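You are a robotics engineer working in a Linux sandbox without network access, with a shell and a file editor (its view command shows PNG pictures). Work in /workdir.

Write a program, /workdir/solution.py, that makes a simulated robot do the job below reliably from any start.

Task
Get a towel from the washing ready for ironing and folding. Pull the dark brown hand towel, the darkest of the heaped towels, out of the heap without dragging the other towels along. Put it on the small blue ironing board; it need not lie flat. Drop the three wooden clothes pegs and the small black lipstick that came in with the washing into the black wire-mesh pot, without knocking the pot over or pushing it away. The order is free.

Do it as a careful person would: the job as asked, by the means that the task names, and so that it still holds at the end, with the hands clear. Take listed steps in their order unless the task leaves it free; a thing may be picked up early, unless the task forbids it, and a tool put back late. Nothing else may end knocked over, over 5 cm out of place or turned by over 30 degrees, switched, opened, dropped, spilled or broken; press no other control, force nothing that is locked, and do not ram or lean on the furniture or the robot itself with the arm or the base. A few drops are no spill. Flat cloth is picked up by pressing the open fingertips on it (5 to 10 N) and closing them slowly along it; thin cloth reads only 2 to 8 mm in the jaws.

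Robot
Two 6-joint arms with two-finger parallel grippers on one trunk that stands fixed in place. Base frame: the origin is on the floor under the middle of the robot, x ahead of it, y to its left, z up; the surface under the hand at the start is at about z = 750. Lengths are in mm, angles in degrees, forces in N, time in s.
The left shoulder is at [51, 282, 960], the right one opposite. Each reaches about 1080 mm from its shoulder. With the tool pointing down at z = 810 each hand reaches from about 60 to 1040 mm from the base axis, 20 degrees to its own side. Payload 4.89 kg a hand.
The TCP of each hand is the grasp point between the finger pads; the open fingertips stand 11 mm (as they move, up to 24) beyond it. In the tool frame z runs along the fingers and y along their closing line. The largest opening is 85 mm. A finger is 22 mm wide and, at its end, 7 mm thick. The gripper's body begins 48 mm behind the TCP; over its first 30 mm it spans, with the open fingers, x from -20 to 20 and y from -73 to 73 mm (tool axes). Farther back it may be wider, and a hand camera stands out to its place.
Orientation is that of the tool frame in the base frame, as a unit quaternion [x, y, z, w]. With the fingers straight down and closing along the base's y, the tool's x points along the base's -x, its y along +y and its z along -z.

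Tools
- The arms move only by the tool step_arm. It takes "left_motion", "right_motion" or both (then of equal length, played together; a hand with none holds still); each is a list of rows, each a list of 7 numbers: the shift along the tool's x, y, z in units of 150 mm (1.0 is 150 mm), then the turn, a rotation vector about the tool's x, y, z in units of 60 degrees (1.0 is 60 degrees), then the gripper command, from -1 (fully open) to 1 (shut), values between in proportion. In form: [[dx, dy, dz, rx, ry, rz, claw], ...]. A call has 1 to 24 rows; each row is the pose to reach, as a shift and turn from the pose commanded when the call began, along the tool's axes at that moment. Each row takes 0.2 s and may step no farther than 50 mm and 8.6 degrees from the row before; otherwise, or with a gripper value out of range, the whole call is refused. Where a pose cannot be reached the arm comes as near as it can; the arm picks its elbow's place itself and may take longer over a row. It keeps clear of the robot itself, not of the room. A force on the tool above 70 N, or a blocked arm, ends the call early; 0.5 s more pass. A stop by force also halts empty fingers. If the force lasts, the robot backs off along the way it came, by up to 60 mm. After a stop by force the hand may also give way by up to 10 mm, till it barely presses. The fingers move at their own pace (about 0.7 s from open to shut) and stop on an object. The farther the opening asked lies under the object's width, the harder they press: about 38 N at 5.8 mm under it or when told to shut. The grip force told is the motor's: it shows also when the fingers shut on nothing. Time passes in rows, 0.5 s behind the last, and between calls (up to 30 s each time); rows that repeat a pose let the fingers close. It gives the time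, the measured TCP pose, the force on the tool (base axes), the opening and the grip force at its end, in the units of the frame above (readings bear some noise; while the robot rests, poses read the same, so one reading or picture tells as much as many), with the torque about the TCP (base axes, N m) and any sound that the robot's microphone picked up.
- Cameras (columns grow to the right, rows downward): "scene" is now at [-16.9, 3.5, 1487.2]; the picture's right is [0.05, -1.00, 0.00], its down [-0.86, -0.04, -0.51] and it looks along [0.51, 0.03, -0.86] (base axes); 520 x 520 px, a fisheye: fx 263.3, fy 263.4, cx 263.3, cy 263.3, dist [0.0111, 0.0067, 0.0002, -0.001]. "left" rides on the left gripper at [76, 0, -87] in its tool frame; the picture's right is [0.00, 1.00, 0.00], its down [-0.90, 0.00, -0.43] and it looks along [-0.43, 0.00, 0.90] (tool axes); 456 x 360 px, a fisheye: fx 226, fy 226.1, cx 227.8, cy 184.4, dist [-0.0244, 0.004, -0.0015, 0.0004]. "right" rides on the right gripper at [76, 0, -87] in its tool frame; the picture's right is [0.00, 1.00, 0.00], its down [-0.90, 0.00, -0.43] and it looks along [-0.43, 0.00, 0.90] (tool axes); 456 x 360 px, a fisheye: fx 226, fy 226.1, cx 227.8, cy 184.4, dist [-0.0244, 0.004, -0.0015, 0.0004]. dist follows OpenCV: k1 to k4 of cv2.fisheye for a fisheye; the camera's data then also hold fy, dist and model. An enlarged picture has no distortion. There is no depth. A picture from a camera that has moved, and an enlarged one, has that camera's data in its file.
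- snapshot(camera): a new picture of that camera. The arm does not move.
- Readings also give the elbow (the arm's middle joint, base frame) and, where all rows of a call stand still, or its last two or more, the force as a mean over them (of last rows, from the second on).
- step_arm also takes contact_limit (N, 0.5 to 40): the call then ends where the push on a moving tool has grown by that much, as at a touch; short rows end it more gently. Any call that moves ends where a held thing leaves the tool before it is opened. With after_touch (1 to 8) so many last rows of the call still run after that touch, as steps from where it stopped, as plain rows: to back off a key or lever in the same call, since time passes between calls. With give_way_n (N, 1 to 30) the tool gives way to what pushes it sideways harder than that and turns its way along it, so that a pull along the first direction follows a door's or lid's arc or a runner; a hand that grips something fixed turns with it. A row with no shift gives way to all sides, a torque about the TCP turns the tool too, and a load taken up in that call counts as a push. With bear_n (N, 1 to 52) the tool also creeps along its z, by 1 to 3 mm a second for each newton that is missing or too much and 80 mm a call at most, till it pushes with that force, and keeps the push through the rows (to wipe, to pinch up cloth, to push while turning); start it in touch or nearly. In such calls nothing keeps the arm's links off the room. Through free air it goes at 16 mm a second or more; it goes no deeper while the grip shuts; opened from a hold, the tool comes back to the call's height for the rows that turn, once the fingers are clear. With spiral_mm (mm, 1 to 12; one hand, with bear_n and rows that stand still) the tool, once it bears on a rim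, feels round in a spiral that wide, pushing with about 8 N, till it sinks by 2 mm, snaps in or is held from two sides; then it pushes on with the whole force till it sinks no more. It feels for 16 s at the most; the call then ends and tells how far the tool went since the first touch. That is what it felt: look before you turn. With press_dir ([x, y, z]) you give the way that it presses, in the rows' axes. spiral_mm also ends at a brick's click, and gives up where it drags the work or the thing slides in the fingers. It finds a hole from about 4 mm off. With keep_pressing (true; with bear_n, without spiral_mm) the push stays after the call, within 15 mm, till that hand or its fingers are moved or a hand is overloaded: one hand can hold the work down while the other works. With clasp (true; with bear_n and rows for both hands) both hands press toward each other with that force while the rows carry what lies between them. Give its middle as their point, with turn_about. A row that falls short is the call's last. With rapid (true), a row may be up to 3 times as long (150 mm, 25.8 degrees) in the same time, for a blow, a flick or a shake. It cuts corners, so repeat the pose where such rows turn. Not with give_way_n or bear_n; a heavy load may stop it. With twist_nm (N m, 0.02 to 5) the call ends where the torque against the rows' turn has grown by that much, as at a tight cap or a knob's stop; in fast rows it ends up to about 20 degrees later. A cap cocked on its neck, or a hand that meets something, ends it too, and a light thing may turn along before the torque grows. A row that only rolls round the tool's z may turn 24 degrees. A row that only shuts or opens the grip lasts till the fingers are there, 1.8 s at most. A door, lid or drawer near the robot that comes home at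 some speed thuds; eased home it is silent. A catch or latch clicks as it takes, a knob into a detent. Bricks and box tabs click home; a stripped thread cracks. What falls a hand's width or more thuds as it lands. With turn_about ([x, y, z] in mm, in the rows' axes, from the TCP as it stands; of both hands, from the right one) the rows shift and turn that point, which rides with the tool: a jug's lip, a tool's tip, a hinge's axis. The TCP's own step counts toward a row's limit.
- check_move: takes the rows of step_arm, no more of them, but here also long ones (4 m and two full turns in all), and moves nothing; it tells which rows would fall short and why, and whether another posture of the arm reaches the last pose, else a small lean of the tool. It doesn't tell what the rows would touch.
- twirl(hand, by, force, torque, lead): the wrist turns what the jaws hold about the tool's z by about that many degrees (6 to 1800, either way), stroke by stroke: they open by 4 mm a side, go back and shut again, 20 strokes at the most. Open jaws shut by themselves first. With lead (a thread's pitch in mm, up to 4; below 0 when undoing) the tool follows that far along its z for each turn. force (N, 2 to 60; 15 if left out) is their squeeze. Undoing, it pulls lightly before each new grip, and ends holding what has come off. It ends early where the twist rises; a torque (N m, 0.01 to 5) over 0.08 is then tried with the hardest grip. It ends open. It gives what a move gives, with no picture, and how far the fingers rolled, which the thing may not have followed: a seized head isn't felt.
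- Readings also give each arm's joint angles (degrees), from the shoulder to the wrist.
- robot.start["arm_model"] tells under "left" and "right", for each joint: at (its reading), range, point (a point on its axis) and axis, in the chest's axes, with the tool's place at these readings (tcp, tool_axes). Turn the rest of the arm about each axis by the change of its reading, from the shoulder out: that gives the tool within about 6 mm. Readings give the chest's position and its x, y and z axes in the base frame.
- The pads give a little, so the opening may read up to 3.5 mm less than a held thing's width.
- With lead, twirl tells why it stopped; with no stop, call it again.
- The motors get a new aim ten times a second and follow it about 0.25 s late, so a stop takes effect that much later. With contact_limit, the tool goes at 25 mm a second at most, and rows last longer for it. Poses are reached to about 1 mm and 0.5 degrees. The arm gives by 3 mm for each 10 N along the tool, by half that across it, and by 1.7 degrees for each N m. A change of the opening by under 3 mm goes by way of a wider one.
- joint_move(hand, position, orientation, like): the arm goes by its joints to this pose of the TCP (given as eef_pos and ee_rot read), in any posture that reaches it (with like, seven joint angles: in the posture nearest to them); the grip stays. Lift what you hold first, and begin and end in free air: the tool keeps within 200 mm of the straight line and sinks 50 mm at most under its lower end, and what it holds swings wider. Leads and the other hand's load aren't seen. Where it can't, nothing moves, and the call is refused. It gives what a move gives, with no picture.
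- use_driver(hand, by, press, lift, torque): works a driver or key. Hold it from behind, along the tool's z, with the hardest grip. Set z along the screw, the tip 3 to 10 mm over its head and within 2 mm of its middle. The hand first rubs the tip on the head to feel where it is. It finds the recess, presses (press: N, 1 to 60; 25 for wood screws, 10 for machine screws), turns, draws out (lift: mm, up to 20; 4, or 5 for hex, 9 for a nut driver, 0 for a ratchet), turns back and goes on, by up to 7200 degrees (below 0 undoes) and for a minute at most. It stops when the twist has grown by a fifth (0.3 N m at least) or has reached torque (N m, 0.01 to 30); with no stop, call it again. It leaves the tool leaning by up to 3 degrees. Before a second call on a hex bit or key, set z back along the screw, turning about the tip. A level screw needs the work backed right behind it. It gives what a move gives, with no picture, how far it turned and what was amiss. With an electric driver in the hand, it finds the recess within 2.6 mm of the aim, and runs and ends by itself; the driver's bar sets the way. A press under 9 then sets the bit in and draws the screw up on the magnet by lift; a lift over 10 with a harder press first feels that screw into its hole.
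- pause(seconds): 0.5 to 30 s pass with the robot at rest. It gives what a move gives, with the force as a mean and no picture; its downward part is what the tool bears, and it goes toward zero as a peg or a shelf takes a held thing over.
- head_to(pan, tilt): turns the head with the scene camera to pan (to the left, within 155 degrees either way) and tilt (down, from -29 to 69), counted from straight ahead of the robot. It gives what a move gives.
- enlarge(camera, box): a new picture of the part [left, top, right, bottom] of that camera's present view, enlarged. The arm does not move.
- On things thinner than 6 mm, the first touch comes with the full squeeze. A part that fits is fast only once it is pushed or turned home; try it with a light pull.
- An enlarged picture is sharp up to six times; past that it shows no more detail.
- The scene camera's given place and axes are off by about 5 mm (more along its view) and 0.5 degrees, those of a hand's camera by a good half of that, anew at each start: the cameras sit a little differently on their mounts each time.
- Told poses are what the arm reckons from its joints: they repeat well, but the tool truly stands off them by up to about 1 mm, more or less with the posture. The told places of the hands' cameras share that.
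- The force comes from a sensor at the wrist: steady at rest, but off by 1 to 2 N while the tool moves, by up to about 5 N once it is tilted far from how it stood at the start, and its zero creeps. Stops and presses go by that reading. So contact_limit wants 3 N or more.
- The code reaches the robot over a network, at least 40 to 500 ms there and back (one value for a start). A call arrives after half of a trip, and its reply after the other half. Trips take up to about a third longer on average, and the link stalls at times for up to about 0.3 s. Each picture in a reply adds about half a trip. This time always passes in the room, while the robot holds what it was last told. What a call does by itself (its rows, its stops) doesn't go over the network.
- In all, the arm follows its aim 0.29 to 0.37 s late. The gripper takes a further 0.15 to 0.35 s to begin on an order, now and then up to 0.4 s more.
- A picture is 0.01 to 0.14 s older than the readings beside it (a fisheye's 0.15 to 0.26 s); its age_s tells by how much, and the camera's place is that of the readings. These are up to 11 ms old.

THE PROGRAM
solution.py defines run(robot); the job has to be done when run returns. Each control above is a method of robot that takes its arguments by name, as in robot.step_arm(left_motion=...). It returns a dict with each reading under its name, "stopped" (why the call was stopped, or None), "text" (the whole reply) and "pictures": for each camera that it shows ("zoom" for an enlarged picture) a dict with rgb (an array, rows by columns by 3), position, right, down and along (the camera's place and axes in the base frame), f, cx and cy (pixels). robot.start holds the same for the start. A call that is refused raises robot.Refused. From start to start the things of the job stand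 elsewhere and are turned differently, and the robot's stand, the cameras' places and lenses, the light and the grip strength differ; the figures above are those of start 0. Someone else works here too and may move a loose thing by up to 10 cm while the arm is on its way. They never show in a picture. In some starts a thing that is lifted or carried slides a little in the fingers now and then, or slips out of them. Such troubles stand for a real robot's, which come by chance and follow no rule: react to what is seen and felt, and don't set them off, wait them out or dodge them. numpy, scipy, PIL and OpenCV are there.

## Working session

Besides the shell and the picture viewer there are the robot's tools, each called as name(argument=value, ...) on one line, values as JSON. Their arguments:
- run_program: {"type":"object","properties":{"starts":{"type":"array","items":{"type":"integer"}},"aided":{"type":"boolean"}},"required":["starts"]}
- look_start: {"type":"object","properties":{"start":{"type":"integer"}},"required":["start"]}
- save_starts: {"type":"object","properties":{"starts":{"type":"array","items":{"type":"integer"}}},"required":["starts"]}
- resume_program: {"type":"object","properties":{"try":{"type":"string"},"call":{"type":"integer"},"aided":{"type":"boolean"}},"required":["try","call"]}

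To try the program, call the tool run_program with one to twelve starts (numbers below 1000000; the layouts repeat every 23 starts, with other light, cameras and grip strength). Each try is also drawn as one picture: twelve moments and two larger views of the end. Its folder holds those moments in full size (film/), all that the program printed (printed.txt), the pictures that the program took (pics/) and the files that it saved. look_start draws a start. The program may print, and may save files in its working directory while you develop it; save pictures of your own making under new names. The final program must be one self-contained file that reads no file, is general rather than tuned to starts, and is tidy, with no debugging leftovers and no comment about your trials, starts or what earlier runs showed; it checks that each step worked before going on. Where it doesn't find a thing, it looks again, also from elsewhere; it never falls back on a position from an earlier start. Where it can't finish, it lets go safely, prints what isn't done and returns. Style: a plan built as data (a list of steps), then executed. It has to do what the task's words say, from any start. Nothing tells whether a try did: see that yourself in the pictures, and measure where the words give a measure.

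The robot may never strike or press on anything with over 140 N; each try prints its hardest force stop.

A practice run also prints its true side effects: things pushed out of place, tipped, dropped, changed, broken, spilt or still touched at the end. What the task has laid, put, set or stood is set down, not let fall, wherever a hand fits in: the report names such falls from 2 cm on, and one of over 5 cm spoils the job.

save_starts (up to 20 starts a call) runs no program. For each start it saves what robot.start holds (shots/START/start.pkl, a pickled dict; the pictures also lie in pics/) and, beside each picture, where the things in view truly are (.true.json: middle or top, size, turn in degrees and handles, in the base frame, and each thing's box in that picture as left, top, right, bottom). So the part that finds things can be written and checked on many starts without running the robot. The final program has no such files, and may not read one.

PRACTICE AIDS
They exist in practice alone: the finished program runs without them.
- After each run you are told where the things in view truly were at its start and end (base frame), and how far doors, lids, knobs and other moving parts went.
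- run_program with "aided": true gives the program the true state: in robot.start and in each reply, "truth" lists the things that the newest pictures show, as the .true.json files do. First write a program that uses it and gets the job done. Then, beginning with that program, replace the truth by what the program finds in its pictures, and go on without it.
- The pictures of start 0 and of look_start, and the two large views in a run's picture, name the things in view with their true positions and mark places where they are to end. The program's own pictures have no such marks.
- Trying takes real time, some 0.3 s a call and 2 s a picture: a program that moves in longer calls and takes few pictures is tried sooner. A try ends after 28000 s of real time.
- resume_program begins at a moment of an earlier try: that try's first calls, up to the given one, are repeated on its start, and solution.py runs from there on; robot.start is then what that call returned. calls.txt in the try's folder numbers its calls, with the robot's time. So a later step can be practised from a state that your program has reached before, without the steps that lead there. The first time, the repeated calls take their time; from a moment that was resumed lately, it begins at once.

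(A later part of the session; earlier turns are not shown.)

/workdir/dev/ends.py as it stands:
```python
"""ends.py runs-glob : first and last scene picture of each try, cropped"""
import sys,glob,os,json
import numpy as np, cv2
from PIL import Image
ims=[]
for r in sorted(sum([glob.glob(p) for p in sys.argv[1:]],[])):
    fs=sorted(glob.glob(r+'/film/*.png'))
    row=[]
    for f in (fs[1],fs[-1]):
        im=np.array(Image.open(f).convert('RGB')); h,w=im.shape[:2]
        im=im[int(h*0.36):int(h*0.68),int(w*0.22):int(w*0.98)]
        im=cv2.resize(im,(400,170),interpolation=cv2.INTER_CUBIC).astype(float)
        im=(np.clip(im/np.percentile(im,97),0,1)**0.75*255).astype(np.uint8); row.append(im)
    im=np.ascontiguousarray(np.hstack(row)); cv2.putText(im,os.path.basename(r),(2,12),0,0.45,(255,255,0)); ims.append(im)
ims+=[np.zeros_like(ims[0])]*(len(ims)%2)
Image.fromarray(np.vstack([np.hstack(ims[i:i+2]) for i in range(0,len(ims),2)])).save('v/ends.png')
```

run_program(starts=[200,201,202,203,204,205,206,207,208,209,210,211])

```text
start 200: the program ran to its end; ended at 253 s after 128 calls; force stops 0; side effects: none; picture: runs/014_start200/film.png
truly, at the start (base frame, mm): dark brown hand towel middle [888.0, -501.0, 763.0], its own corners [[971.0, -634.0, 753.0], [686.0, -534.0, 754.0], [736.0, -584.0, 754.0], [949.0, -659.0, 759.0]], 27% lying open; table ironing board top [870.0, -40.0, 800.0], turned -90.0 degrees; clothes peg middle [523.0, 49.0, 755.0], turned 62.0 degrees; pen pot middle [482.0, 344.0, 799.0], turned -17.0 degrees; clothes peg middle [550.0, -73.0, 755.0], turned 41.0 degrees; clothes peg middle [431.0, 84.0, 755.0], turned 160.0 degrees; black lipstick middle [663.0, 297.0, 757.0], turned -5.0 degrees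; clothes peg jaw middle [439.0, 89.0, 755.0], turned to -0.0 degrees (shut 0.0, open 17.0); clothes peg jaw middle [550.0, -83.0, 755.0], turned to -0.0 degrees (shut 0.0, open 17.0); clothes peg jaw middle [527.0, 40.0, 755.0], turned to -0.0 degrees (shut 0.0, open 17.0)
truly, at the end (base frame, mm): dark brown hand towel middle [881.0, -44.0, 828.0], its own corners [[914.0, -189.0, 804.0], [728.0, -20.0, 804.0], [771.0, -97.0, 804.0], [945.0, -159.0, 815.0]], 19% lying open; table ironing board top [870.0, -40.0, 800.0], turned -90.0 degrees; clothes peg middle [500.0, 340.0, 789.0], turned 98.0 degrees; pen pot middle [482.0, 342.0, 799.0], turned -18.0 degrees; clothes peg middle [482.0, 330.0, 791.0], turned 66.0 degrees; clothes peg middle [500.0, 327.0, 789.0], turned -115.0 degrees; black lipstick middle [477.0, 349.0, 761.0], turned 66.0 degrees; clothes peg jaw middle [508.0, 338.0, 794.0], turned to -0.0 degrees (shut 0.0, open 17.0); clothes peg jaw middle [478.0, 322.0, 793.0], turned to -0.0 degrees (shut 0.0, open 17.0); clothes peg jaw middle [494.0, 326.0, 782.0], turned to -0.0 degrees (shut 0.0, open 17.0); clear box lid middle [453.0, -838.0, 833.0], turned to -0.0 degrees (shut 0.0, open 100.0); black brush case middle [458.0, -760.0, 788.0], turned -90.0 degrees; grey make-up box middle [458.0, -824.0, 786.0], turned -90.0 degrees
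truly, parts that move: clothes peg jaw turns from 0 (shut) to 17 (open) degrees: -0 at the start, -0 to -0 on the way, -0 at the end; clothes peg jaw turns from 0 (shut) to 17 (open) degrees: -0 at the start, -0 to -0 on the way, -0 at the end; clothes peg jaw turns from 0 (shut) to 17 (open) degrees: -0 at the start, -0 to -0 on the way, -0 at the end; clear box lid turns from 0 (shut) to 100 (open) degrees: -0 at the start, -0 to -0 on the way, -0 at the end; top white drawer unit drawer slides from 0 (shut) to 475 (open) mm: 0 at the start, 0 to 0 on the way, 0 at the end; second white drawer unit drawer slides from 0 (shut) to 475 (open) mm: -0 at the start, -0 to -0 on the way, -0 at the end; clothes peg jaw turns from 0 (shut) to 17 (open) degrees: -0 at the start, -0 to -0 on the way, -0 at the end; clothes peg jaw turns from 0 (shut) to 17 (open) degrees: -0 at the start, -0 to -0 on the way, -0 at the end
The job is done.

start 201: the program ran to its end; ended at 233 s after 127 calls; force stops 0; side effects: none; picture: runs/014_start201/film.png
truly, at the start (base frame, mm): dark brown hand towel middle [888.0, -501.0, 763.0], its own corners [[971.0, -634.0, 753.0], [686.0, -534.0, 754.0], [736.0, -584.0, 754.0], [949.0, -659.0, 759.0]], 27% lying open; table ironing board top [870.0, -40.0, 800.0], turned -90.0 degrees; clothes peg middle [452.0, -140.0, 755.0], turned 43.0 degrees; pen pot middle [442.0, 230.0, 799.0], turned -91.0 degrees; clothes peg middle [592.0, 348.0, 755.0], turned -63.0 degrees; clothes peg middle [439.0, 15.0, 755.0], turned 156.0 degrees; black lipstick middle [423.0, 388.0, 757.0], turned -20.0 degrees; clothes peg jaw middle [454.0, -150.0, 755.0], turned to -0.0 degrees (shut 0.0, open 17.0); clothes peg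 jaw middle [583.0, 349.0, 755.0], turned to -0.0 degrees (shut 0.0, open 17.0); clothes peg jaw middle [447.0, 19.0, 755.0], turned to -0.0 degrees (shut 0.0, open 17.0); trolley castor middle [707.0, 483.0, 778.0], turned to 0.0 degrees (shut 0.0, open 360.0); cream trolley middle [888.0, 575.0, 1132.0], turned -90.0 degrees; trolley wheel middle [702.0, 483.0, 765.0], turned to 0.0 degrees (shut 0.0, open 360.0)
truly, at the end (base frame, mm): dark brown hand towel middle [882.0, -49.0, 832.0], its own corners [[869.0, -49.0, 803.0], [785.0, -149.0, 804.0], [818.0, -142.0, 832.0], [893.0, -116.0, 803.0]], 17% lying open; clothes peg middle [441.0, 230.0, 786.0], turned -84.0 degrees; pen pot middle [442.0, 230.0, 799.0], turned -91.0 degrees; clothes peg middle [442.0, 231.0, 796.0], turned -98.0 degrees; clothes peg middle [437.0, 229.0, 770.0], turned 102.0 degrees; black lipstick middle [464.0, 218.0, 782.0], turned 91.0 degrees; clothes peg jaw middle [436.0, 237.0, 798.0], turned to -0.0 degrees (shut 0.0, open 17.0); clear box lid middle [453.0, -838.0, 833.0], turned to -0.0 degrees (shut 0.0, open 100.0); black brush case middle [458.0, -760.0, 788.0], turned -90.0 degrees; clothes peg jaw middle [440.0, 237.0, 780.0], turned to -0.0 degrees (shut 0.0, open 17.0); grey make-up box middle [458.0, -824.0, 786.0], turned -90.0 degrees
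truly, parts that move: clothes peg jaw turns from 0 (shut) to 17 (open) degrees: -0 at the start, -0 to -0 on the way, -0 at the end; clothes peg jaw turns from 0 (shut) to 17 (open) degrees: -0 at the start, -0 to -0 on the way, -0 at the end; clothes peg jaw turns from 0 (shut) to 17 (open) degrees: -0 at the start, -0 to -0 on the way, -0 at the end; trolley castor turns from 0 (shut) to 360 (open) degrees: 0 at the start, 0 to 0 on the way, 0 at the end; trolley wheel turns from 0 (shut) to 360 (open) degrees: 0 at the start, 0 to 0 on the way, 0 at the end; clothes peg jaw turns from 0 (shut) to 17 (open) degrees: -0 at the start, -0 to -0 on the way, -0 at the end; clear box lid turns from 0 (shut) to 100 (open) degrees: -0 at the start, -0 to -0 on the way, -0 at the end; top white drawer unit drawer slides from 0 (shut) to 475 (open) mm: 0 at the start, 0 to 0 on the way, 0 at the end
The job is done.

start 202: the program ran to its end; ended at 220 s after 128 calls; force stops 0; side effects: none; picture: runs/014_start202/film.png
truly, at the start (base frame, mm): dark brown hand towel middle [838.0, -401.0, 763.0], its own corners [[921.0, -534.0, 753.0], [636.0, -434.0, 754.0], [686.0, -484.0, 754.0], [899.0, -559.0, 759.0]], 27% lying open; table ironing board top [820.0, 60.0, 800.0], turned -90.0 degrees; clothes peg middle [596.0, 213.0, 755.0], turned 38.0 degrees; pen pot middle [677.0, 449.0, 799.0], turned 101.0 degrees; clothes peg middle [572.0, 108.0, 755.0], turned -160.0 degrees; clothes peg middle [476.0, 70.0, 755.0], turned 22.0 degrees; black lipstick middle [533.0, 415.0, 757.0], turned -7.0 degrees; clothes peg jaw middle [596.0, 203.0, 755.0], turned to -0.0 degrees (shut 0.0, open 17.0); clothes peg jaw middle [473.0, 61.0,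 755.0], turned to -0.0 degrees (shut 0.0, open 17.0); trolley castor middle [657.0, 583.0, 778.0], turned to 0.0 degrees (shut 0.0, open 360.0); trolley wheel middle [652.0, 583.0, 765.0], turned to 0.0 degrees (shut 0.0, open 360.0); clothes peg jaw middle [575.0, 117.0, 755.0], turned to -0.0 degrees (shut 0.0, open 17.0); slate grey hand towel middle [716.0, -473.0, 816.0], its own corners [[870.0, -429.0, 837.0], [518.0, -446.0, 735.0], [559.0, -587.0, 819.0], [889.0, -615.0, 753.0]], 26% lying open; top white drawer unit drawer middle [519.0, -20.0, 639.0], slid to 0.0 (shut 0.0, open 475.0)
truly, at the end (base frame, mm): dark brown hand towel middle [845.0, 38.0, 833.0], its own corners [[852.0, -49.0, 804.0], [733.0, -86.0, 804.0], [790.0, -67.0, 831.0], [916.0, -57.0, 809.0]], 18% lying open; table ironing board top [820.0, 60.0, 800.0], turned -90.0 degrees; clothes peg middle [685.0, 451.0, 786.0], turned -91.0 degrees; pen pot middle [677.0, 449.0, 799.0], turned 101.0 degrees; clothes peg middle [675.0, 451.0, 770.0], turned 34.0 degrees; clothes peg middle [676.0, 449.0, 782.0], turned -90.0 degrees; black lipstick middle [662.0, 446.0, 791.0], turned -78.0 degrees; clear box lid middle [403.0, -738.0, 833.0], turned to -0.0 degrees (shut 0.0, open 100.0); black brush case middle [408.0, -660.0, 788.0], turned -90.0 degrees; grey make-up box middle [408.0, -724.0, 786.0], turned -90.0 degrees; clear storage box middle [405.0, -738.0, 790.0], turned -90.0 degrees; face towel carton middle [411.0, -802.0, 789.0], turned -90.0 degrees; clothes peg jaw middle [682.0, 453.0, 795.0], turned to -0.0 degrees (shut 0.0, open 17.0); clothes peg jaw middle [669.0, 455.0, 783.0], turned to -0.0 degrees (shut 0.0, open 17.0)
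truly, parts that move: clothes peg jaw turns from 0 (shut) to 17 (open) degrees: -0 at the start, -0 to -0 on the way, -0 at the end; clothes peg jaw turns from 0 (shut) to 17 (open) degrees: -0 at the start, -0 to -0 on the way, -0 at the end; trolley castor turns from 0 (shut) to 360 (open) degrees: 0 at the start, 0 to 0 on the way, 0 at the end; trolley wheel turns from 0 (shut) to 360 (open) degrees: 0 at the start, 0 to 0 on the way, 0 at the end; clothes peg jaw turns from 0 (shut) to 17 (open) degrees: -0 at the start, -0 to -0 on the way, -0 at the end; top white drawer unit drawer slides from 0 (shut) to 475 (open) mm: 0 at the start, 0 to 0 on the way, 0 at the end; clear box lid turns from 0 (shut) to 100 (open) degrees: -0 at the start, -0 to -0 on the way, -0 at the end; second white drawer unit drawer slides from 0 (shut) to 475 (open) mm: -0 at the start, -0 to -0 on the way, -0 at the end
The job is done.

start 203: the program ran to its end; ended at 221 s after 130 calls; force stops 0; side effects: none; picture: runs/014_start203/film.png
truly, at the start (base frame, mm): dark brown hand towel middle [838.0, -451.0, 763.0], its own corners [[921.0, -584.0, 753.0], [636.0, -484.0, 754.0], [686.0, -534.0, 754.0], [899.0, -609.0, 759.0]], 27% lying open; table ironing board top [820.0, 10.0, 800.0], turned -90.0 degrees; clothes peg middle [586.0, -82.0, 755.0], turned 165.0 degrees; pen pot middle [383.0, 401.0, 799.0], turned -178.0 degrees; clothes peg middle [408.0, 140.0, 755.0], turned -117.0 degrees; clothes peg middle [419.0, -135.0, 755.0], turned -6.0 degrees; black lipstick middle [462.0, 324.0, 757.0], turned -151.0 degrees; clothes peg jaw middle [593.0, -76.0, 755.0], turned to -0.0 degrees (shut 0.0, open 17.0); clothes peg jaw middle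 [413.0, -141.0, 755.0], turned to -0.0 degrees (shut 0.0, open 17.0); cream trolley middle [838.0, 625.0, 1132.0], turned -90.0 degrees; clothes peg jaw middle [404.0, 149.0, 755.0], turned to -0.0 degrees (shut 0.0, open 17.0); slate grey hand towel middle [716.0, -523.0, 816.0], its own corners [[870.0, -479.0, 837.0], [518.0, -496.0, 735.0], [559.0, -637.0, 819.0], [889.0, -665.0, 753.0]], 26% lying open; trolley castor middle [657.0, 533.0, 778.0], turned to 0.0 degrees (shut 0.0, open 360.0); table ironing board middle [820.0, 60.0, 775.0], turned -90.0 degrees; trolley wheel middle [652.0, 533.0, 765.0], turned to 0.0 degrees (shut 0.0, open 360.0)
truly, at the end (base frame, mm): dark brown hand towel middle [824.0, 2.0, 826.0], its own corners [[858.0, -107.0, 804.0], [678.0, -36.0, 804.0], [696.0, -25.0, 811.0], [885.0, -133.0, 809.0]], 20% lying open; clothes peg middle [380.0, 400.0, 782.0], turned 92.0 degrees; pen pot middle [383.0, 401.0, 799.0], turned -178.0 degrees; clothes peg middle [382.0, 401.0, 794.0], turned 80.0 degrees; clothes peg middle [381.0, 401.0, 773.0], turned -73.0 degrees; black lipstick middle [363.0, 404.0, 776.0], turned 80.0 degrees; clear box lid middle [403.0, -788.0, 833.0], turned to -0.0 degrees (shut 0.0, open 100.0); clothes peg jaw middle [389.0, 395.0, 793.0], turned to -0.0 degrees (shut 0.0, open 17.0); black brush case middle [408.0, -710.0, 788.0], turned -90.0 degrees; clothes peg jaw middle [388.0, 395.0, 782.0], turned to -0.0 degrees (shut 0.0, open 17.0); clothes peg jaw middle [379.0, 408.0, 767.0], turned to -0.0 degrees (shut 0.0, open 17.0); grey make-up box middle [408.0, -774.0, 786.0], turned -90.0 degrees; clear storage box middle [405.0, -788.0, 790.0], turned -90.0 degrees
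truly, parts that move: clothes peg jaw turns from 0 (shut) to 17 (open) degrees: -0 at the start, -0 to -0 on the way, -0 at the end; clothes peg jaw turns from 0 (shut) to 17 (open) degrees: -0 at the start, -0 to -0 on the way, -0 at the end; clothes peg jaw turns from 0 (shut) to 17 (open) degrees: -0 at the start, -0 to -0 on the way, -0 at the end; trolley castor turns from 0 (shut) to 360 (open) degrees: 0 at the start, 0 to 0 on the way, 0 at the end; trolley wheel turns from 0 (shut) to 360 (open) degrees: 0 at the start, 0 to 0 on the way, 0 at the end; clear box lid turns from 0 (shut) to 100 (open) degrees: -0 at the start, -0 to -0 on the way, -0 at the end; clothes peg jaw turns from 0 (shut) to 17 (open) degrees: -0 at the start, -0 to -0 on the way, -0 at the end; top white drawer unit drawer slides from 0 (shut) to 475 (open) mm: 0 at the start, 0 to 0 on the way, 0 at the end
The job is done.

start 204: the program ran to its end; ended at 246 s after 128 calls; force stops 0; side effects: none; picture: runs/014_start204/film.png
truly, at the start (base frame, mm): dark brown hand towel middle [938.0, -401.0, 763.0], its own corners [[1021.0, -534.0, 753.0], [736.0, -434.0, 754.0], [786.0, -483.0, 754.0], [1000.0, -559.0, 759.0]], 27% lying open; table ironing board top [920.0, 60.0, 800.0], turned -90.0 degrees; clothes peg middle [511.0, -72.0, 755.0], turned 13.0 degrees; pen pot middle [490.0, 224.0, 799.0], turned 77.0 degrees; clothes peg middle [630.0, 29.0, 755.0], turned -106.0 degrees; clothes peg middle [694.0, 229.0, 755.0], turned -14.0 degrees; black lipstick middle [501.0, 330.0, 757.0], turned 56.0 degrees; clothes peg jaw middle [508.0, -81.0, 755.0], turned to -0.0 degrees (shut 0.0, open 17.0)
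truly, at the end (base frame, mm): dark brown hand towel middle [956.0, 66.0, 827.0], its own corners [[945.0, -57.0, 803.0], [837.0, 35.0, 804.0], [871.0, -6.0, 804.0], [981.0, -58.0, 803.0]], 20% lying open; table ironing board top [920.0, 60.0, 800.0], turned -90.0 degrees; clothes peg middle [490.0, 225.0, 783.0], turned -95.0 degrees; pen pot middle [490.0, 225.0, 799.0], turned 77.0 degrees; clothes peg middle [484.0, 224.0, 791.0], turned 85.0 degrees; clothes peg middle [491.0, 225.0, 772.0], turned -77.0 degrees; black lipstick middle [475.0, 221.0, 800.0], turned 105.0 degrees; clear box lid middle [503.0, -738.0, 833.0], turned to -0.0 degrees (shut 0.0, open 100.0); black brush case middle [508.0, -660.0, 788.0], turned -90.0 degrees; grey make-up box middle [508.0, -724.0, 786.0], turned -90.0 degrees; clothes peg jaw middle [490.0, 218.0, 791.0], turned to -0.0 degrees (shut 0.0, open 17.0); clothes peg jaw middle [484.0, 231.0, 783.0], turned to -0.0 degrees (shut 0.0, open 17.0); clear storage box middle [505.0, -738.0, 790.0], turned -90.0 degrees; clothes peg jaw middle [483.0, 230.0, 771.0], turned to -0.0 degrees (shut 0.0, open 17.0); face towel carton middle [511.0, -802.0, 789.0], turned -90.0 degrees
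truly, parts that move: clothes peg jaw turns from 0 (shut) to 17 (open) degrees: -0 at the start, -0 to -0 on the way, -0 at the end; clear box lid turns from 0 (shut) to 100 (open) degrees: -0 at the start, -0 to -0 on the way, -0 at the end; left arm of the rose gold glasses turns from 0 (shut) to 90 (open) degrees: 0.5 at the start, 0.5 to 0.5 on the way, 0.5 at the end; clothes peg jaw turns from 0 (shut) to 17 (open) degrees: -0 at the start, -0 to -0 on the way, -0 at the end; clothes peg jaw turns from 0 (shut) to 17 (open) degrees: -0 at the start, -0 to -0 on the way, -0 at the end; top white drawer unit drawer slides from 0 (shut) to 475 (open) mm: 0 at the start, 0 to 0 on the way, 0 at the end; trolley castor turns from 0 (shut) to 360 (open) degrees: 0 at the start, 0 to 0 on the way, 0 at the end; clothes peg jaw turns from 0 (shut) to 17 (open) degrees: -0 at the start, -0 to -0 on the way, -0 at the end
The job is done.

start 205: the program ran to its end; ended at 259 s after 129 calls; force stops 0; side effects: none; picture: runs/014_start205/film.png
truly, at the start (base frame, mm): dark brown hand towel middle [888.0, -501.0, 763.0], its own corners [[971.0, -634.0, 753.0], [686.0, -534.0, 754.0], [736.0, -584.0, 754.0], [949.0, -659.0, 759.0]], 27% lying open; table ironing board top [870.0, -40.0, 800.0], turned -90.0 degrees; clothes peg middle [438.0, -292.0, 755.0], turned 117.0 degrees; pen pot middle [475.0, 372.0, 799.0], turned 157.0 degrees; clothes peg middle [617.0, 78.0, 755.0], turned -168.0 degrees; clothes peg middle [555.0, 163.0, 755.0], turned 168.0 degrees; black lipstick middle [422.0, 189.0, 757.0], turned -161.0 degrees; slate grey hand towel middle [766.0, -573.0, 816.0], its own corners [[920.0, -529.0, 837.0], [568.0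, -546.0, 735.0], [609.0, -687.0, 819.0], [939.0, -715.0, 753.0]], 26% lying open; clothes peg jaw middle [562.0, 170.0, 755.0], turned to -0.0 degrees (shut 0.0, open 17.0); clothes peg jaw middle [447.0, -293.0, 755.0], turned to -0.0 degrees (shut 0.0, open 17.0); clothes peg jaw middle [621.0, 87.0, 755.0], turned to -0.0 degrees (shut 0.0, open 17.0)
truly, at the end (base frame, mm): dark brown hand towel middle [894.0, -41.0, 825.0], its own corners [[903.0, -185.0, 803.0], [729.0, -29.0, 804.0], [758.0, -92.0, 804.0], [959.0, -180.0, 808.0]], 22% lying open; table ironing board top [870.0, -40.0, 800.0], turned -90.0 degrees; clothes peg middle [474.0, 372.0, 794.0], turned 82.0 degrees; pen pot middle [475.0, 372.0, 799.0], turned 157.0 degrees; clothes peg middle [473.0, 372.0, 783.0], turned 84.0 degrees; clothes peg middle [474.0, 370.0, 773.0], turned 80.0 degrees; black lipstick middle [472.0, 365.0, 805.0], turned 87.0 degrees; clothes peg jaw middle [481.0, 366.0, 792.0], turned to -0.0 degrees (shut 0.0, open 17.0); clear box lid middle [453.0, -838.0, 833.0], turned to -0.0 degrees (shut 0.0, open 100.0); clothes peg jaw middle [473.0, 367.0, 764.0], turned to -0.0 degrees (shut 0.0, open 17.0); black brush case middle [458.0, -760.0, 788.0], turned -90.0 degrees; grey make-up box middle [458.0, -824.0, 786.0], turned -90.0 degrees
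truly, parts that move: clothes peg jaw turns from 0 (shut) to 17 (open) degrees: -0 at the start, -0 to -0 on the way, -0 at the end; clothes peg jaw turns from 0 (shut) to 17 (open) degrees: -0 at the start, -0 to -0 on the way, -0 at the end; clothes peg jaw turns from 0 (shut) to 17 (open) degrees: -0 at the start, -0 to -0 on the way, -0 at the end; clear box lid turns from 0 (shut) to 100 (open) degrees: -0 at the start, -0 to -0 on the way, -0 at the end; clothes peg jaw turns from 0 (shut) to 17 (open) degrees: -0 at the start, -0 to 0.3 on the way, -0 at the end; trolley castor turns from 0 (shut) to 360 (open) degrees: 0 at the start, 0 to 0 on the way, 0 at the end; trolley wheel turns from 0 (shut) to 360 (open) degrees: 0 at the start, 0 to 0 on the way, 0 at the end; top white drawer unit drawer slides from 0 (shut) to 475 (open) mm: 0 at the start, 0 to 0 on the way, 0 at the end
The job is done.

start 206: the program ran to its end; ended at 282 s after 148 calls; force stops 0; side effects: none; picture: runs/014_start206/film.png
truly, at the start (base frame, mm): dark brown hand towel middle [888.0, -451.0, 763.0], its own corners [[971.0, -584.0, 753.0], [686.0, -484.0, 754.0], [736.0, -534.0, 754.0], [949.0, -609.0, 759.0]], 27% lying open; table ironing board top [870.0, 10.0, 800.0], turned -90.0 degrees; clothes peg middle [521.0, 172.0, 755.0], turned 144.0 degrees; pen pot middle [430.0, 300.0, 799.0], turned 52.0 degrees; clothes peg middle [517.0, 271.0, 755.0], turned -67.0 degrees; clothes peg middle [540.0, -66.0, 755.0], turned 4.0 degrees; black lipstick middle [587.0, 226.0, 757.0], turned 95.0 degrees; clothes peg jaw middle [535.0, -74.0, 755.0], turned to -0.0 degrees (shut 0.0, open 17.0); clothes peg jaw middle [508.0, 273.0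, 755.0], turned to -0.0 degrees (shut 0.0, open 17.0); clothes peg jaw middle [530.0, 175.0, 755.0], turned to -0.0 degrees (shut 0.0, open 17.0); trolley castor middle [707.0, 533.0, 778.0], turned to 0.0 degrees (shut 0.0, open 360.0); trolley wheel middle [702.0, 533.0, 765.0], turned to 0.0 degrees (shut 0.0, open 360.0); top white drawer unit drawer middle [569.0, -70.0, 639.0], slid to 0.0 (shut 0.0, open 475.0); cream trolley middle [888.0, 625.0, 1132.0], turned -90.0 degrees
truly, at the end (base frame, mm): dark brown hand towel middle [902.0, -11.0, 833.0], its own corners [[911.0, 2.0, 803.0], [799.0, -125.0, 804.0], [852.0, -120.0, 826.0], [907.0, -70.0, 803.0]], 18% lying open; clothes peg middle [436.0, 301.0, 779.0], turned -85.0 degrees; pen pot middle [430.0, 300.0, 799.0], turned 52.0 degrees; clothes peg middle [424.0, 298.0, 791.0], turned 100.0 degrees; black lipstick middle [416.0, 301.0, 761.0], turned -100.0 degrees; clear box lid middle [453.0, -788.0, 833.0], turned to -0.0 degrees (shut 0.0, open 100.0); clothes peg jaw middle [432.0, 295.0, 788.0], turned to -0.0 degrees (shut 0.0, open 17.0); black brush case middle [458.0, -710.0, 788.0], turned -90.0 degrees; clothes peg jaw middle [428.0, 305.0, 781.0], turned to -0.0 degrees (shut 0.0, open 17.0); clothes peg jaw middle [427.0, 307.0, 769.0], turned to -0.0 degrees (shut 0.0, open 17.0); grey make-up box middle [458.0, -774.0, 786.0], turned -90.0 degrees; clear storage box middle [455.0, -788.0, 790.0], turned -90.0 degrees
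truly, parts that move: clothes peg jaw turns from 0 (shut) to 17 (open) degrees: -0 at the start, -0 to -0 on the way, -0 at the end; clothes peg jaw turns from 0 (shut) to 17 (open) degrees: -0 at the start, -0 to -0 on the way, -0 at the end; clothes peg jaw turns from 0 (shut) to 17 (open) degrees: -0 at the start, -0 to -0 on the way, -0 at the end; trolley castor turns from 0 (shut) to 360 (open) degrees: 0 at the start, 0 to 0 on the way, 0 at the end; trolley wheel turns from 0 (shut) to 360 (open) degrees: 0 at the start, 0 to 0 on the way, 0 at the end; top white drawer unit drawer slides from 0 (shut) to 475 (open) mm: 0 at the start, 0 to 0 on the way, 0 at the end; clear box lid turns from 0 (shut) to 100 (open) degrees: -0 at the start, -0 to -0 on the way, -0 at the end; clothes peg jaw turns from 0 (shut) to 17 (open) degrees: -0 at the start, -0 to -0 on the way, -0 at the end
Setback in the step to drop lipstick 1 of 1 into the pot: the fingers did not shut on it.
The job is done.

start 207: the program ran to its end; ended at 232 s after 126 calls; force stops 0; side effects: none; picture: runs/014_start207/film.png
truly, at the start (base frame, mm): dark brown hand towel middle [838.0, -501.0, 763.0], its own corners [[921.0, -634.0, 753.0], [636.0, -534.0, 754.0], [686.0, -584.0, 754.0], [899.0, -659.0, 759.0]], 27% lying open; table ironing board top [820.0, -40.0, 800.0], turned -90.0 degrees; clothes peg middle [554.0, -149.0, 755.0], turned -133.0 degrees; pen pot middle [494.0, 240.0, 799.0], turned 124.0 degrees; clothes peg middle [402.0, 139.0, 755.0], turned 138.0 degrees; clothes peg middle [586.0, 59.0, 755.0], turned -159.0 degrees; black lipstick middle [397.0, -7.0, 757.0], turned -62.0 degrees; clothes peg jaw middle [411.0, 141.0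, 755.0], turned to -0.0 degrees (shut 0.0, open 17.0); clothes peg jaw middle [589.0, 68.0, 755.0], turned to -0.0 degrees (shut 0.0, open 17.0); clothes peg jaw middle [552.0, -139.0, 755.0], turned to -0.0 degrees (shut 0.0, open 17.0); trolley castor middle [657.0, 483.0, 778.0], turned to 0.0 degrees (shut 0.0, open 360.0)
truly, at the end (base frame, mm): dark brown hand towel middle [820.0, -54.0, 829.0], its own corners [[795.0, -97.0, 803.0], [705.0, -175.0, 803.0], [712.0, -126.0, 848.0], [846.0, -146.0, 804.0]], 19% lying open; clothes peg middle [490.0, 237.0, 786.0], turned 111.0 degrees; pen pot middle [494.0, 240.0, 799.0], turned 124.0 degrees; clothes peg middle [498.0, 237.0, 801.0], turned 79.0 degrees; clothes peg middle [495.0, 239.0, 765.0], turned 47.0 degrees; black lipstick middle [485.0, 236.0, 797.0], turned -101.0 degrees; clothes peg jaw middle [497.0, 234.0, 792.0], turned to -0.0 degrees (shut 0.0, open 17.0); clear box lid middle [403.0, -838.0, 833.0], turned to -0.0 degrees (shut 0.0, open 100.0); clothes peg jaw middle [492.0, 234.0, 778.0], turned to -0.0 degrees (shut 0.0, open 17.0); black brush case middle [408.0, -760.0, 788.0], turned -90.0 degrees; cream trolley middle [838.0, 575.0, 1132.0], turned -90.0 degrees; clothes peg jaw middle [491.0, 233.0, 772.0], turned to -0.0 degrees (shut 0.0, open 17.0); slate grey hand towel middle [716.0, -563.0, 804.0], its own corners [[866.0, -500.0, 809.0], [518.0, -546.0, 735.0], [559.0, -687.0, 819.0], [883.0, -702.0, 753.0]], 26% lying open; grey make-up box middle [408.0, -824.0, 786.0], turned -90.0 degrees
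truly, parts that move: clothes peg jaw turns from 0 (shut) to 17 (open) degrees: -0 at the start, -0 to -0 on the way, -0 at the end; clothes peg jaw turns from 0 (shut) to 17 (open) degrees: -0 at the start, -0 to -0 on the way, -0 at the end; clothes peg jaw turns from 0 (shut) to 17 (open) degrees: -0 at the start, -0 to -0 on the way, -0 at the end; trolley castor turns from 0 (shut) to 360 (open) degrees: 0 at the start, 0 to 0 on the way, 0 at the end; clear box lid turns from 0 (shut) to 100 (open) degrees: -0 at the start, -0 to -0 on the way, -0 at the end; clothes peg jaw turns from 0 (shut) to 17 (open) degrees: -0 at the start, -0 to -0 on the way, -0 at the end; top white drawer unit drawer slides from 0 (shut) to 475 (open) mm: 0 at the start, 0 to 0 on the way, 0 at the end; second white drawer unit drawer slides from 0 (shut) to 475 (open) mm: -0 at the start, -0 to -0 on the way, -0 at the end
The job is done.

start 208: the program ran to its end; ended at 220 s after 129 calls; force stops 0; side effects: none; picture: runs/014_start208/film.png
truly, at the start (base frame, mm): dark brown hand towel middle [888.0, -501.0, 763.0], its own corners [[971.0, -634.0, 753.0], [686.0, -534.0, 754.0], [736.0, -584.0, 754.0], [949.0, -659.0, 759.0]], 27% lying open; table ironing board top [870.0, -40.0, 800.0], turned -90.0 degrees; clothes peg middle [527.0, -238.0, 755.0], turned 11.0 degrees; pen pot middle [529.0, 317.0, 799.0], turned 3.0 degrees; clothes peg middle [460.0, 130.0, 755.0], turned 69.0 degrees; clothes peg middle [569.0, -88.0, 755.0], turned -24.0 degrees; black lipstick middle [586.0, 208.0, 757.0], turned -124.0 degrees; clothes peg jaw middle [523.0, -246.0, 755.0], turned to -0.0 degrees (shut 0.0, open 17.0); clothes peg jaw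 middle [465.0, 122.0, 755.0], turned to -0.0 degrees (shut 0.0, open 17.0); clothes peg jaw middle [561.0, -93.0, 755.0], turned to -0.0 degrees (shut 0.0, open 17.0)
truly, at the end (base frame, mm): dark brown hand towel middle [872.0, -38.0, 833.0], its own corners [[860.0, -96.0, 803.0], [770.0, -126.0, 804.0], [820.0, -132.0, 845.0], [912.0, -105.0, 803.0]], 17% lying open; table ironing board top [870.0, -40.0, 800.0], turned -90.0 degrees; pen pot middle [529.0, 317.0, 799.0], turned 3.0 degrees; clothes peg middle [543.0, 321.0, 778.0], turned -84.0 degrees; clothes peg middle [521.0, 316.0, 782.0], turned -89.0 degrees; black lipstick middle [529.0, 308.0, 787.0], turned 94.0 degrees; clothes peg jaw middle [539.0, 322.0, 787.0], turned to -0.0 degrees (shut 0.0, open 17.0); clothes peg jaw middle [516.0, 324.0, 780.0], turned to -0.0 degrees (shut 0.0, open 17.0); clear box lid middle [453.0, -838.0, 833.0], turned to -0.0 degrees (shut 0.0, open 100.0); clothes peg jaw middle [525.0, 322.0, 773.0], turned to -0.0 degrees (shut 0.0, open 17.0); black brush case middle [458.0, -760.0, 788.0], turned -90.0 degrees; grey make-up box middle [458.0, -824.0, 786.0], turned -90.0 degrees
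truly, parts that move: clothes peg jaw turns from 0 (shut) to 17 (open) degrees: -0 at the start, -0 to -0 on the way, -0 at the end; clothes peg jaw turns from 0 (shut) to 17 (open) degrees: -0 at the start, -0 to -0 on the way, -0 at the end; clothes peg jaw turns from 0 (shut) to 17 (open) degrees: -0 at the start, -0 to -0 on the way, -0 at the end; clear box lid turns from 0 (shut) to 100 (open) degrees: -0 at the start, -0 to -0 on the way, -0 at the end; clothes peg jaw turns from 0 (shut) to 17 (open) degrees: -0 at the start, -0 to -0 on the way, -0 at the end; top white drawer unit drawer slides from 0 (shut) to 475 (open) mm: 0 at the start, 0 to 0 on the way, 0 at the end; second white drawer unit drawer slides from 0 (shut) to 475 (open) mm: -0 at the start, -0 to -0 on the way, -0 at the end; third white drawer unit drawer slides from 0 (shut) to 475 (open) mm: 0 at the start, 0 to 0 on the way, 0 at the end
The job is done.

start 209: the program ran to its end; ended at 277 s after 157 calls; force stops 0; side effects: none; picture: runs/014_start209/film.png
truly, at the start (base frame, mm): dark brown hand towel middle [838.0, -451.0, 763.0], its own corners [[921.0, -584.0, 753.0], [636.0, -484.0, 754.0], [686.0, -534.0, 754.0], [899.0, -609.0, 759.0]], 27% lying open; table ironing board top [820.0, 10.0, 800.0], turned -90.0 degrees; clothes peg middle [380.0, -138.0, 755.0], turned 42.0 degrees; pen pot middle [600.0, 344.0, 799.0], turned 168.0 degrees; clothes peg middle [579.0, 89.0, 755.0], turned -84.0 degrees; clothes peg middle [398.0, 141.0, 755.0], turned -150.0 degrees; black lipstick middle [496.0, 141.0, 757.0], turned 68.0 degrees; trolley castor middle [657.0, 533.0, 778.0], turned to 0.0 degrees (shut 0.0, open 360.0); clothes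 peg jaw middle [570.0, 94.0, 755.0], turned to -0.0 degrees (shut 0.0, open 17.0); slate grey hand towel middle [716.0, -523.0, 816.0], its own corners [[870.0, -479.0, 837.0], [518.0, -496.0, 735.0], [559.0, -637.0, 819.0], [889.0, -665.0, 753.0]], 26% lying open; trolley wheel middle [652.0, 533.0, 765.0], turned to 0.0 degrees (shut 0.0, open 360.0); clothes peg jaw middle [399.0, 150.0, 755.0], turned to -0.0 degrees (shut 0.0, open 17.0); cream trolley middle [838.0, 625.0, 1132.0], turned -90.0 degrees
truly, at the end (base frame, mm): dark brown hand towel middle [841.0, -42.0, 834.0], its own corners [[767.0, -140.0, 804.0], [722.0, -89.0, 803.0], [746.0, -67.0, 837.0], [838.0, -103.0, 803.0]], 16% lying open; table ironing board top [820.0, 10.0, 800.0], turned -90.0 degrees; clothes peg middle [597.0, 344.0, 781.0], turned -72.0 degrees; pen pot middle [600.0, 344.0, 799.0], turned 168.0 degrees; clothes peg middle [607.0, 345.0, 790.0], turned -92.0 degrees; black lipstick middle [609.0, 341.0, 802.0], turned -79.0 degrees; clear box lid middle [403.0, -788.0, 833.0], turned to -0.0 degrees (shut 0.0, open 100.0); clothes peg jaw middle [600.0, 350.0, 794.0], turned to -0.0 degrees (shut 0.0, open 17.0); black brush case middle [408.0, -710.0, 788.0], turned -90.0 degrees; clothes peg jaw middle [598.0, 337.0, 768.0], turned to -0.0 degrees (shut 0.0, open 17.0); grey make-up box middle [408.0, -774.0, 786.0], turned -90.0 degrees; clear storage box middle [405.0, -788.0, 790.0], turned -90.0 degrees
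truly, parts that move: trolley castor turns from 0 (shut) to 360 (open) degrees: 0 at the start, 0 to 0 on the way, 0 at the end; clothes peg jaw turns from 0 (shut) to 17 (open) degrees: -0 at the start, -0 to -0 on the way, -0 at the end; trolley wheel turns from 0 (shut) to 360 (open) degrees: 0 at the start, 0 to 0 on the way, 0 at the end; clothes peg jaw turns from 0 (shut) to 17 (open) degrees: -0 at the start, -0 to -0 on the way, -0 at the end; clear box lid turns from 0 (shut) to 100 (open) degrees: -0 at the start, -0 to -0 on the way, -0 at the end; clothes peg jaw turns from 0 (shut) to 17 (open) degrees: -0 at the start, -0 to -0 on the way, -0 at the end; top white drawer unit drawer slides from 0 (shut) to 475 (open) mm: 0 at the start, 0 to 0 on the way, 0 at the end; second white drawer unit drawer slides from 0 (shut) to 475 (open) mm: -0 at the start, -0 to -0 on the way, -0 at the end
Setback in the step to drop lipstick 1 of 1 into the pot: it slipped out of the fingers.
Setback in the step to drop lipstick 1 of 1 into the pot: it is not where it was seen.
The job is done.

start 210: the program ran to its end; ended at 219 s after 128 calls; force stops 0; side effects: none; picture: runs/014_start210/film.png
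truly, at the start (base frame, mm): dark brown hand towel middle [938.0, -451.0, 763.0], its own corners [[1021.0, -584.0, 753.0], [736.0, -484.0, 754.0], [786.0, -533.0, 754.0], [1000.0, -609.0, 759.0]], 27% lying open; table ironing board top [920.0, 10.0, 800.0], turned -90.0 degrees; clothes peg middle [710.0, -52.0, 755.0], turned 118.0 degrees; pen pot middle [647.0, 430.0, 799.0], turned 153.0 degrees; clothes peg middle [468.0, 139.0, 755.0], turned 17.0 degrees; clothes peg middle [474.0, 249.0, 755.0], turned 111.0 degrees; black lipstick middle [495.0, 79.0, 757.0], turned -90.0 degrees; clothes peg jaw middle [483.0, 246.0, 755.0], turned to -0.0 degrees (shut 0.0, open 17.0); clothes peg jaw middle [465.0, 131.0, 755.0], turned to -0.0 degrees (shut 0.0, open 17.0)
truly, at the end (base frame, mm): dark brown hand towel middle [936.0, -36.0, 842.0], its own corners [[915.0, -147.0, 804.0], [827.0, -31.0, 804.0], [867.0, -90.0, 871.0], [947.0, -104.0, 804.0]], 13% lying open; table ironing board top [920.0, 10.0, 800.0], turned -90.0 degrees; clothes peg middle [627.0, 430.0, 782.0], turned 90.0 degrees; pen pot middle [647.0, 430.0, 799.0], turned 153.0 degrees; clothes peg middle [643.0, 431.0, 768.0], turned -87.0 degrees; clothes peg middle [651.0, 432.0, 778.0], turned 124.0 degrees; black lipstick middle [656.0, 418.0, 787.0], turned 36.0 degrees; clear box lid middle [503.0, -788.0, 833.0], turned to -0.0 degrees (shut 0.0, open 100.0); black brush case middle [508.0, -710.0, 788.0], turned -90.0 degrees; grey make-up box middle [508.0, -774.0, 786.0], turned -90.0 degrees; clothes peg jaw middle [634.0, 423.0, 781.0], turned to -0.0 degrees (shut 0.0, open 17.0); clothes peg jaw middle [647.0, 423.0, 777.0], turned to -0.0 degrees (shut 0.0, open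 17.0); clear storage box middle [505.0, -788.0, 790.0], turned -90.0 degrees
truly, parts that move: clothes peg jaw turns from 0 (shut) to 17 (open) degrees: -0 at the start, -0 to -0 on the way, -0 at the end; clothes peg jaw turns from 0 (shut) to 17 (open) degrees: -0 at the start, -0 to -0 on the way, -0 at the end; clear box lid turns from 0 (shut) to 100 (open) degrees: -0 at the start, -0 to -0 on the way, -0 at the end; clothes peg jaw turns from 0 (shut) to 17 (open) degrees: -0 at the start, -0 to 2.5 on the way, 2.5 at the end; clothes peg jaw turns from 0 (shut) to 17 (open) degrees: -0 at the start, -0 to -0 on the way, -0 at the end; top white drawer unit drawer slides from 0 (shut) to 475 (open) mm: 0 at the start, 0 to 0 on the way, 0 at the end; second white drawer unit drawer slides from 0 (shut) to 475 (open) mm: -0 at the start, -0 to -0 on the way, -0 at the end; clothes peg jaw turns from 0 (shut) to 17 (open) degrees: -0 at the start, -0 to -0 on the way, -0 at the end
The job is done.

start 211: the program ran to its end; ended at 306 s after 148 calls; force stops 0; side effects: none; picture: runs/014_start211/film.png
truly, at the start (base frame, mm): dark brown hand towel middle [838.0, -451.0, 763.0], its own corners [[921.0, -584.0, 753.0], [636.0, -484.0, 754.0], [686.0, -534.0, 754.0], [899.0, -609.0, 759.0]], 27% lying open; table ironing board top [820.0, 10.0, 800.0], turned -90.0 degrees; clothes peg middle [386.0, 119.0, 755.0], turned -107.0 degrees; pen pot middle [445.0, 419.0, 799.0], turned -95.0 degrees; clothes peg middle [583.0, 87.0, 755.0], turned -156.0 degrees; clothes peg middle [529.0, 187.0, 755.0], turned -104.0 degrees; black lipstick middle [579.0, 336.0, 757.0], turned -94.0 degrees; clothes peg jaw middle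 [522.0, 194.0, 755.0], turned to -0.0 degrees (shut 0.0, open 17.0); clothes peg jaw middle [585.0, 96.0, 755.0], turned to -0.0 degrees (shut 0.0, open 17.0); clothes peg jaw middle [381.0, 126.0, 755.0], turned to -0.0 degrees (shut 0.0, open 17.0)
truly, at the end (base frame, mm): dark brown hand towel middle [832.0, 9.0, 827.0], its own corners [[863.0, -131.0, 804.0], [671.0, 23.0, 804.0], [707.0, -45.0, 804.0], [892.0, -105.0, 805.0]], 21% lying open; clothes peg middle [440.0, 415.0, 779.0], turned 102.0 degrees; pen pot middle [445.0, 419.0, 799.0], turned -95.0 degrees; clothes peg middle [447.0, 422.0, 765.0], turned -20.0 degrees; clothes peg middle [446.0, 410.0, 785.0], turned 119.0 degrees; black lipstick middle [460.0, 423.0, 786.0], turned 98.0 degrees; clear box lid middle [403.0, -788.0, 833.0], turned to -0.0 degrees (shut 0.0, open 100.0); clothes peg jaw middle [451.0, 412.0, 778.0], turned to -0.0 degrees (shut 0.0, open 17.0); black brush case middle [408.0, -710.0, 788.0], turned -90.0 degrees; clothes peg jaw middle [434.0, 411.0, 773.0], turned to -0.0 degrees (shut 0.0, open 17.0); clothes peg jaw middle [440.0, 425.0, 771.0], turned to -0.0 degrees (shut 0.0, open 17.0); grey make-up box middle [408.0, -774.0, 786.0], turned -90.0 degrees; clear storage box middle [405.0, -788.0, 790.0], turned -90.0 degrees
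truly, parts that move: clothes peg jaw turns from 0 (shut) to 17 (open) degrees: -0 at the start, -0 to -0 on the way, -0 at the end; clothes peg jaw turns from 0 (shut) to 17 (open) degrees: -0 at the start, -0 to -0 on the way, -0 at the end; clothes peg jaw turns from 0 (shut) to 17 (open) degrees: -0 at the start, -0 to -0 on the way, -0 at the end; clear box lid turns from 0 (shut) to 100 (open) degrees: -0 at the start, -0 to -0 on the way, -0 at the end; top white drawer unit drawer slides from 0 (shut) to 475 (open) mm: 0 at the start, 0 to 0 on the way, 0 at the end; second white drawer unit drawer slides from 0 (shut) to 475 (open) mm: -0 at the start, -0 to -0 on the way, -0 at the end; clothes peg jaw turns from 0 (shut) to 17 (open) degrees: -0 at the start, -0 to -0 on the way, -0 at the end; clothes peg jaw turns from 0 (shut) to 17 (open) degrees: -0 at the start, -0 to -0 on the way, -0 at the end
Setback in the step to drop lipstick 1 of 1 into the pot: the fingers did not shut on it.
The job is done.
```

```bash
cd /workdir && cmp solution.py dev/main.py && wc -l solution.py && python3 dev/ends.py 'runs/014_*' && ls runs | tail -15
```

```text
1027 solution.py
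013_start131
013_start135
013_start137
014_start200
014_start201
014_start202
014_start203
014_start204
014_start205
014_start206
014_start207
014_start208
014_start209
014_start210
014_start211
```

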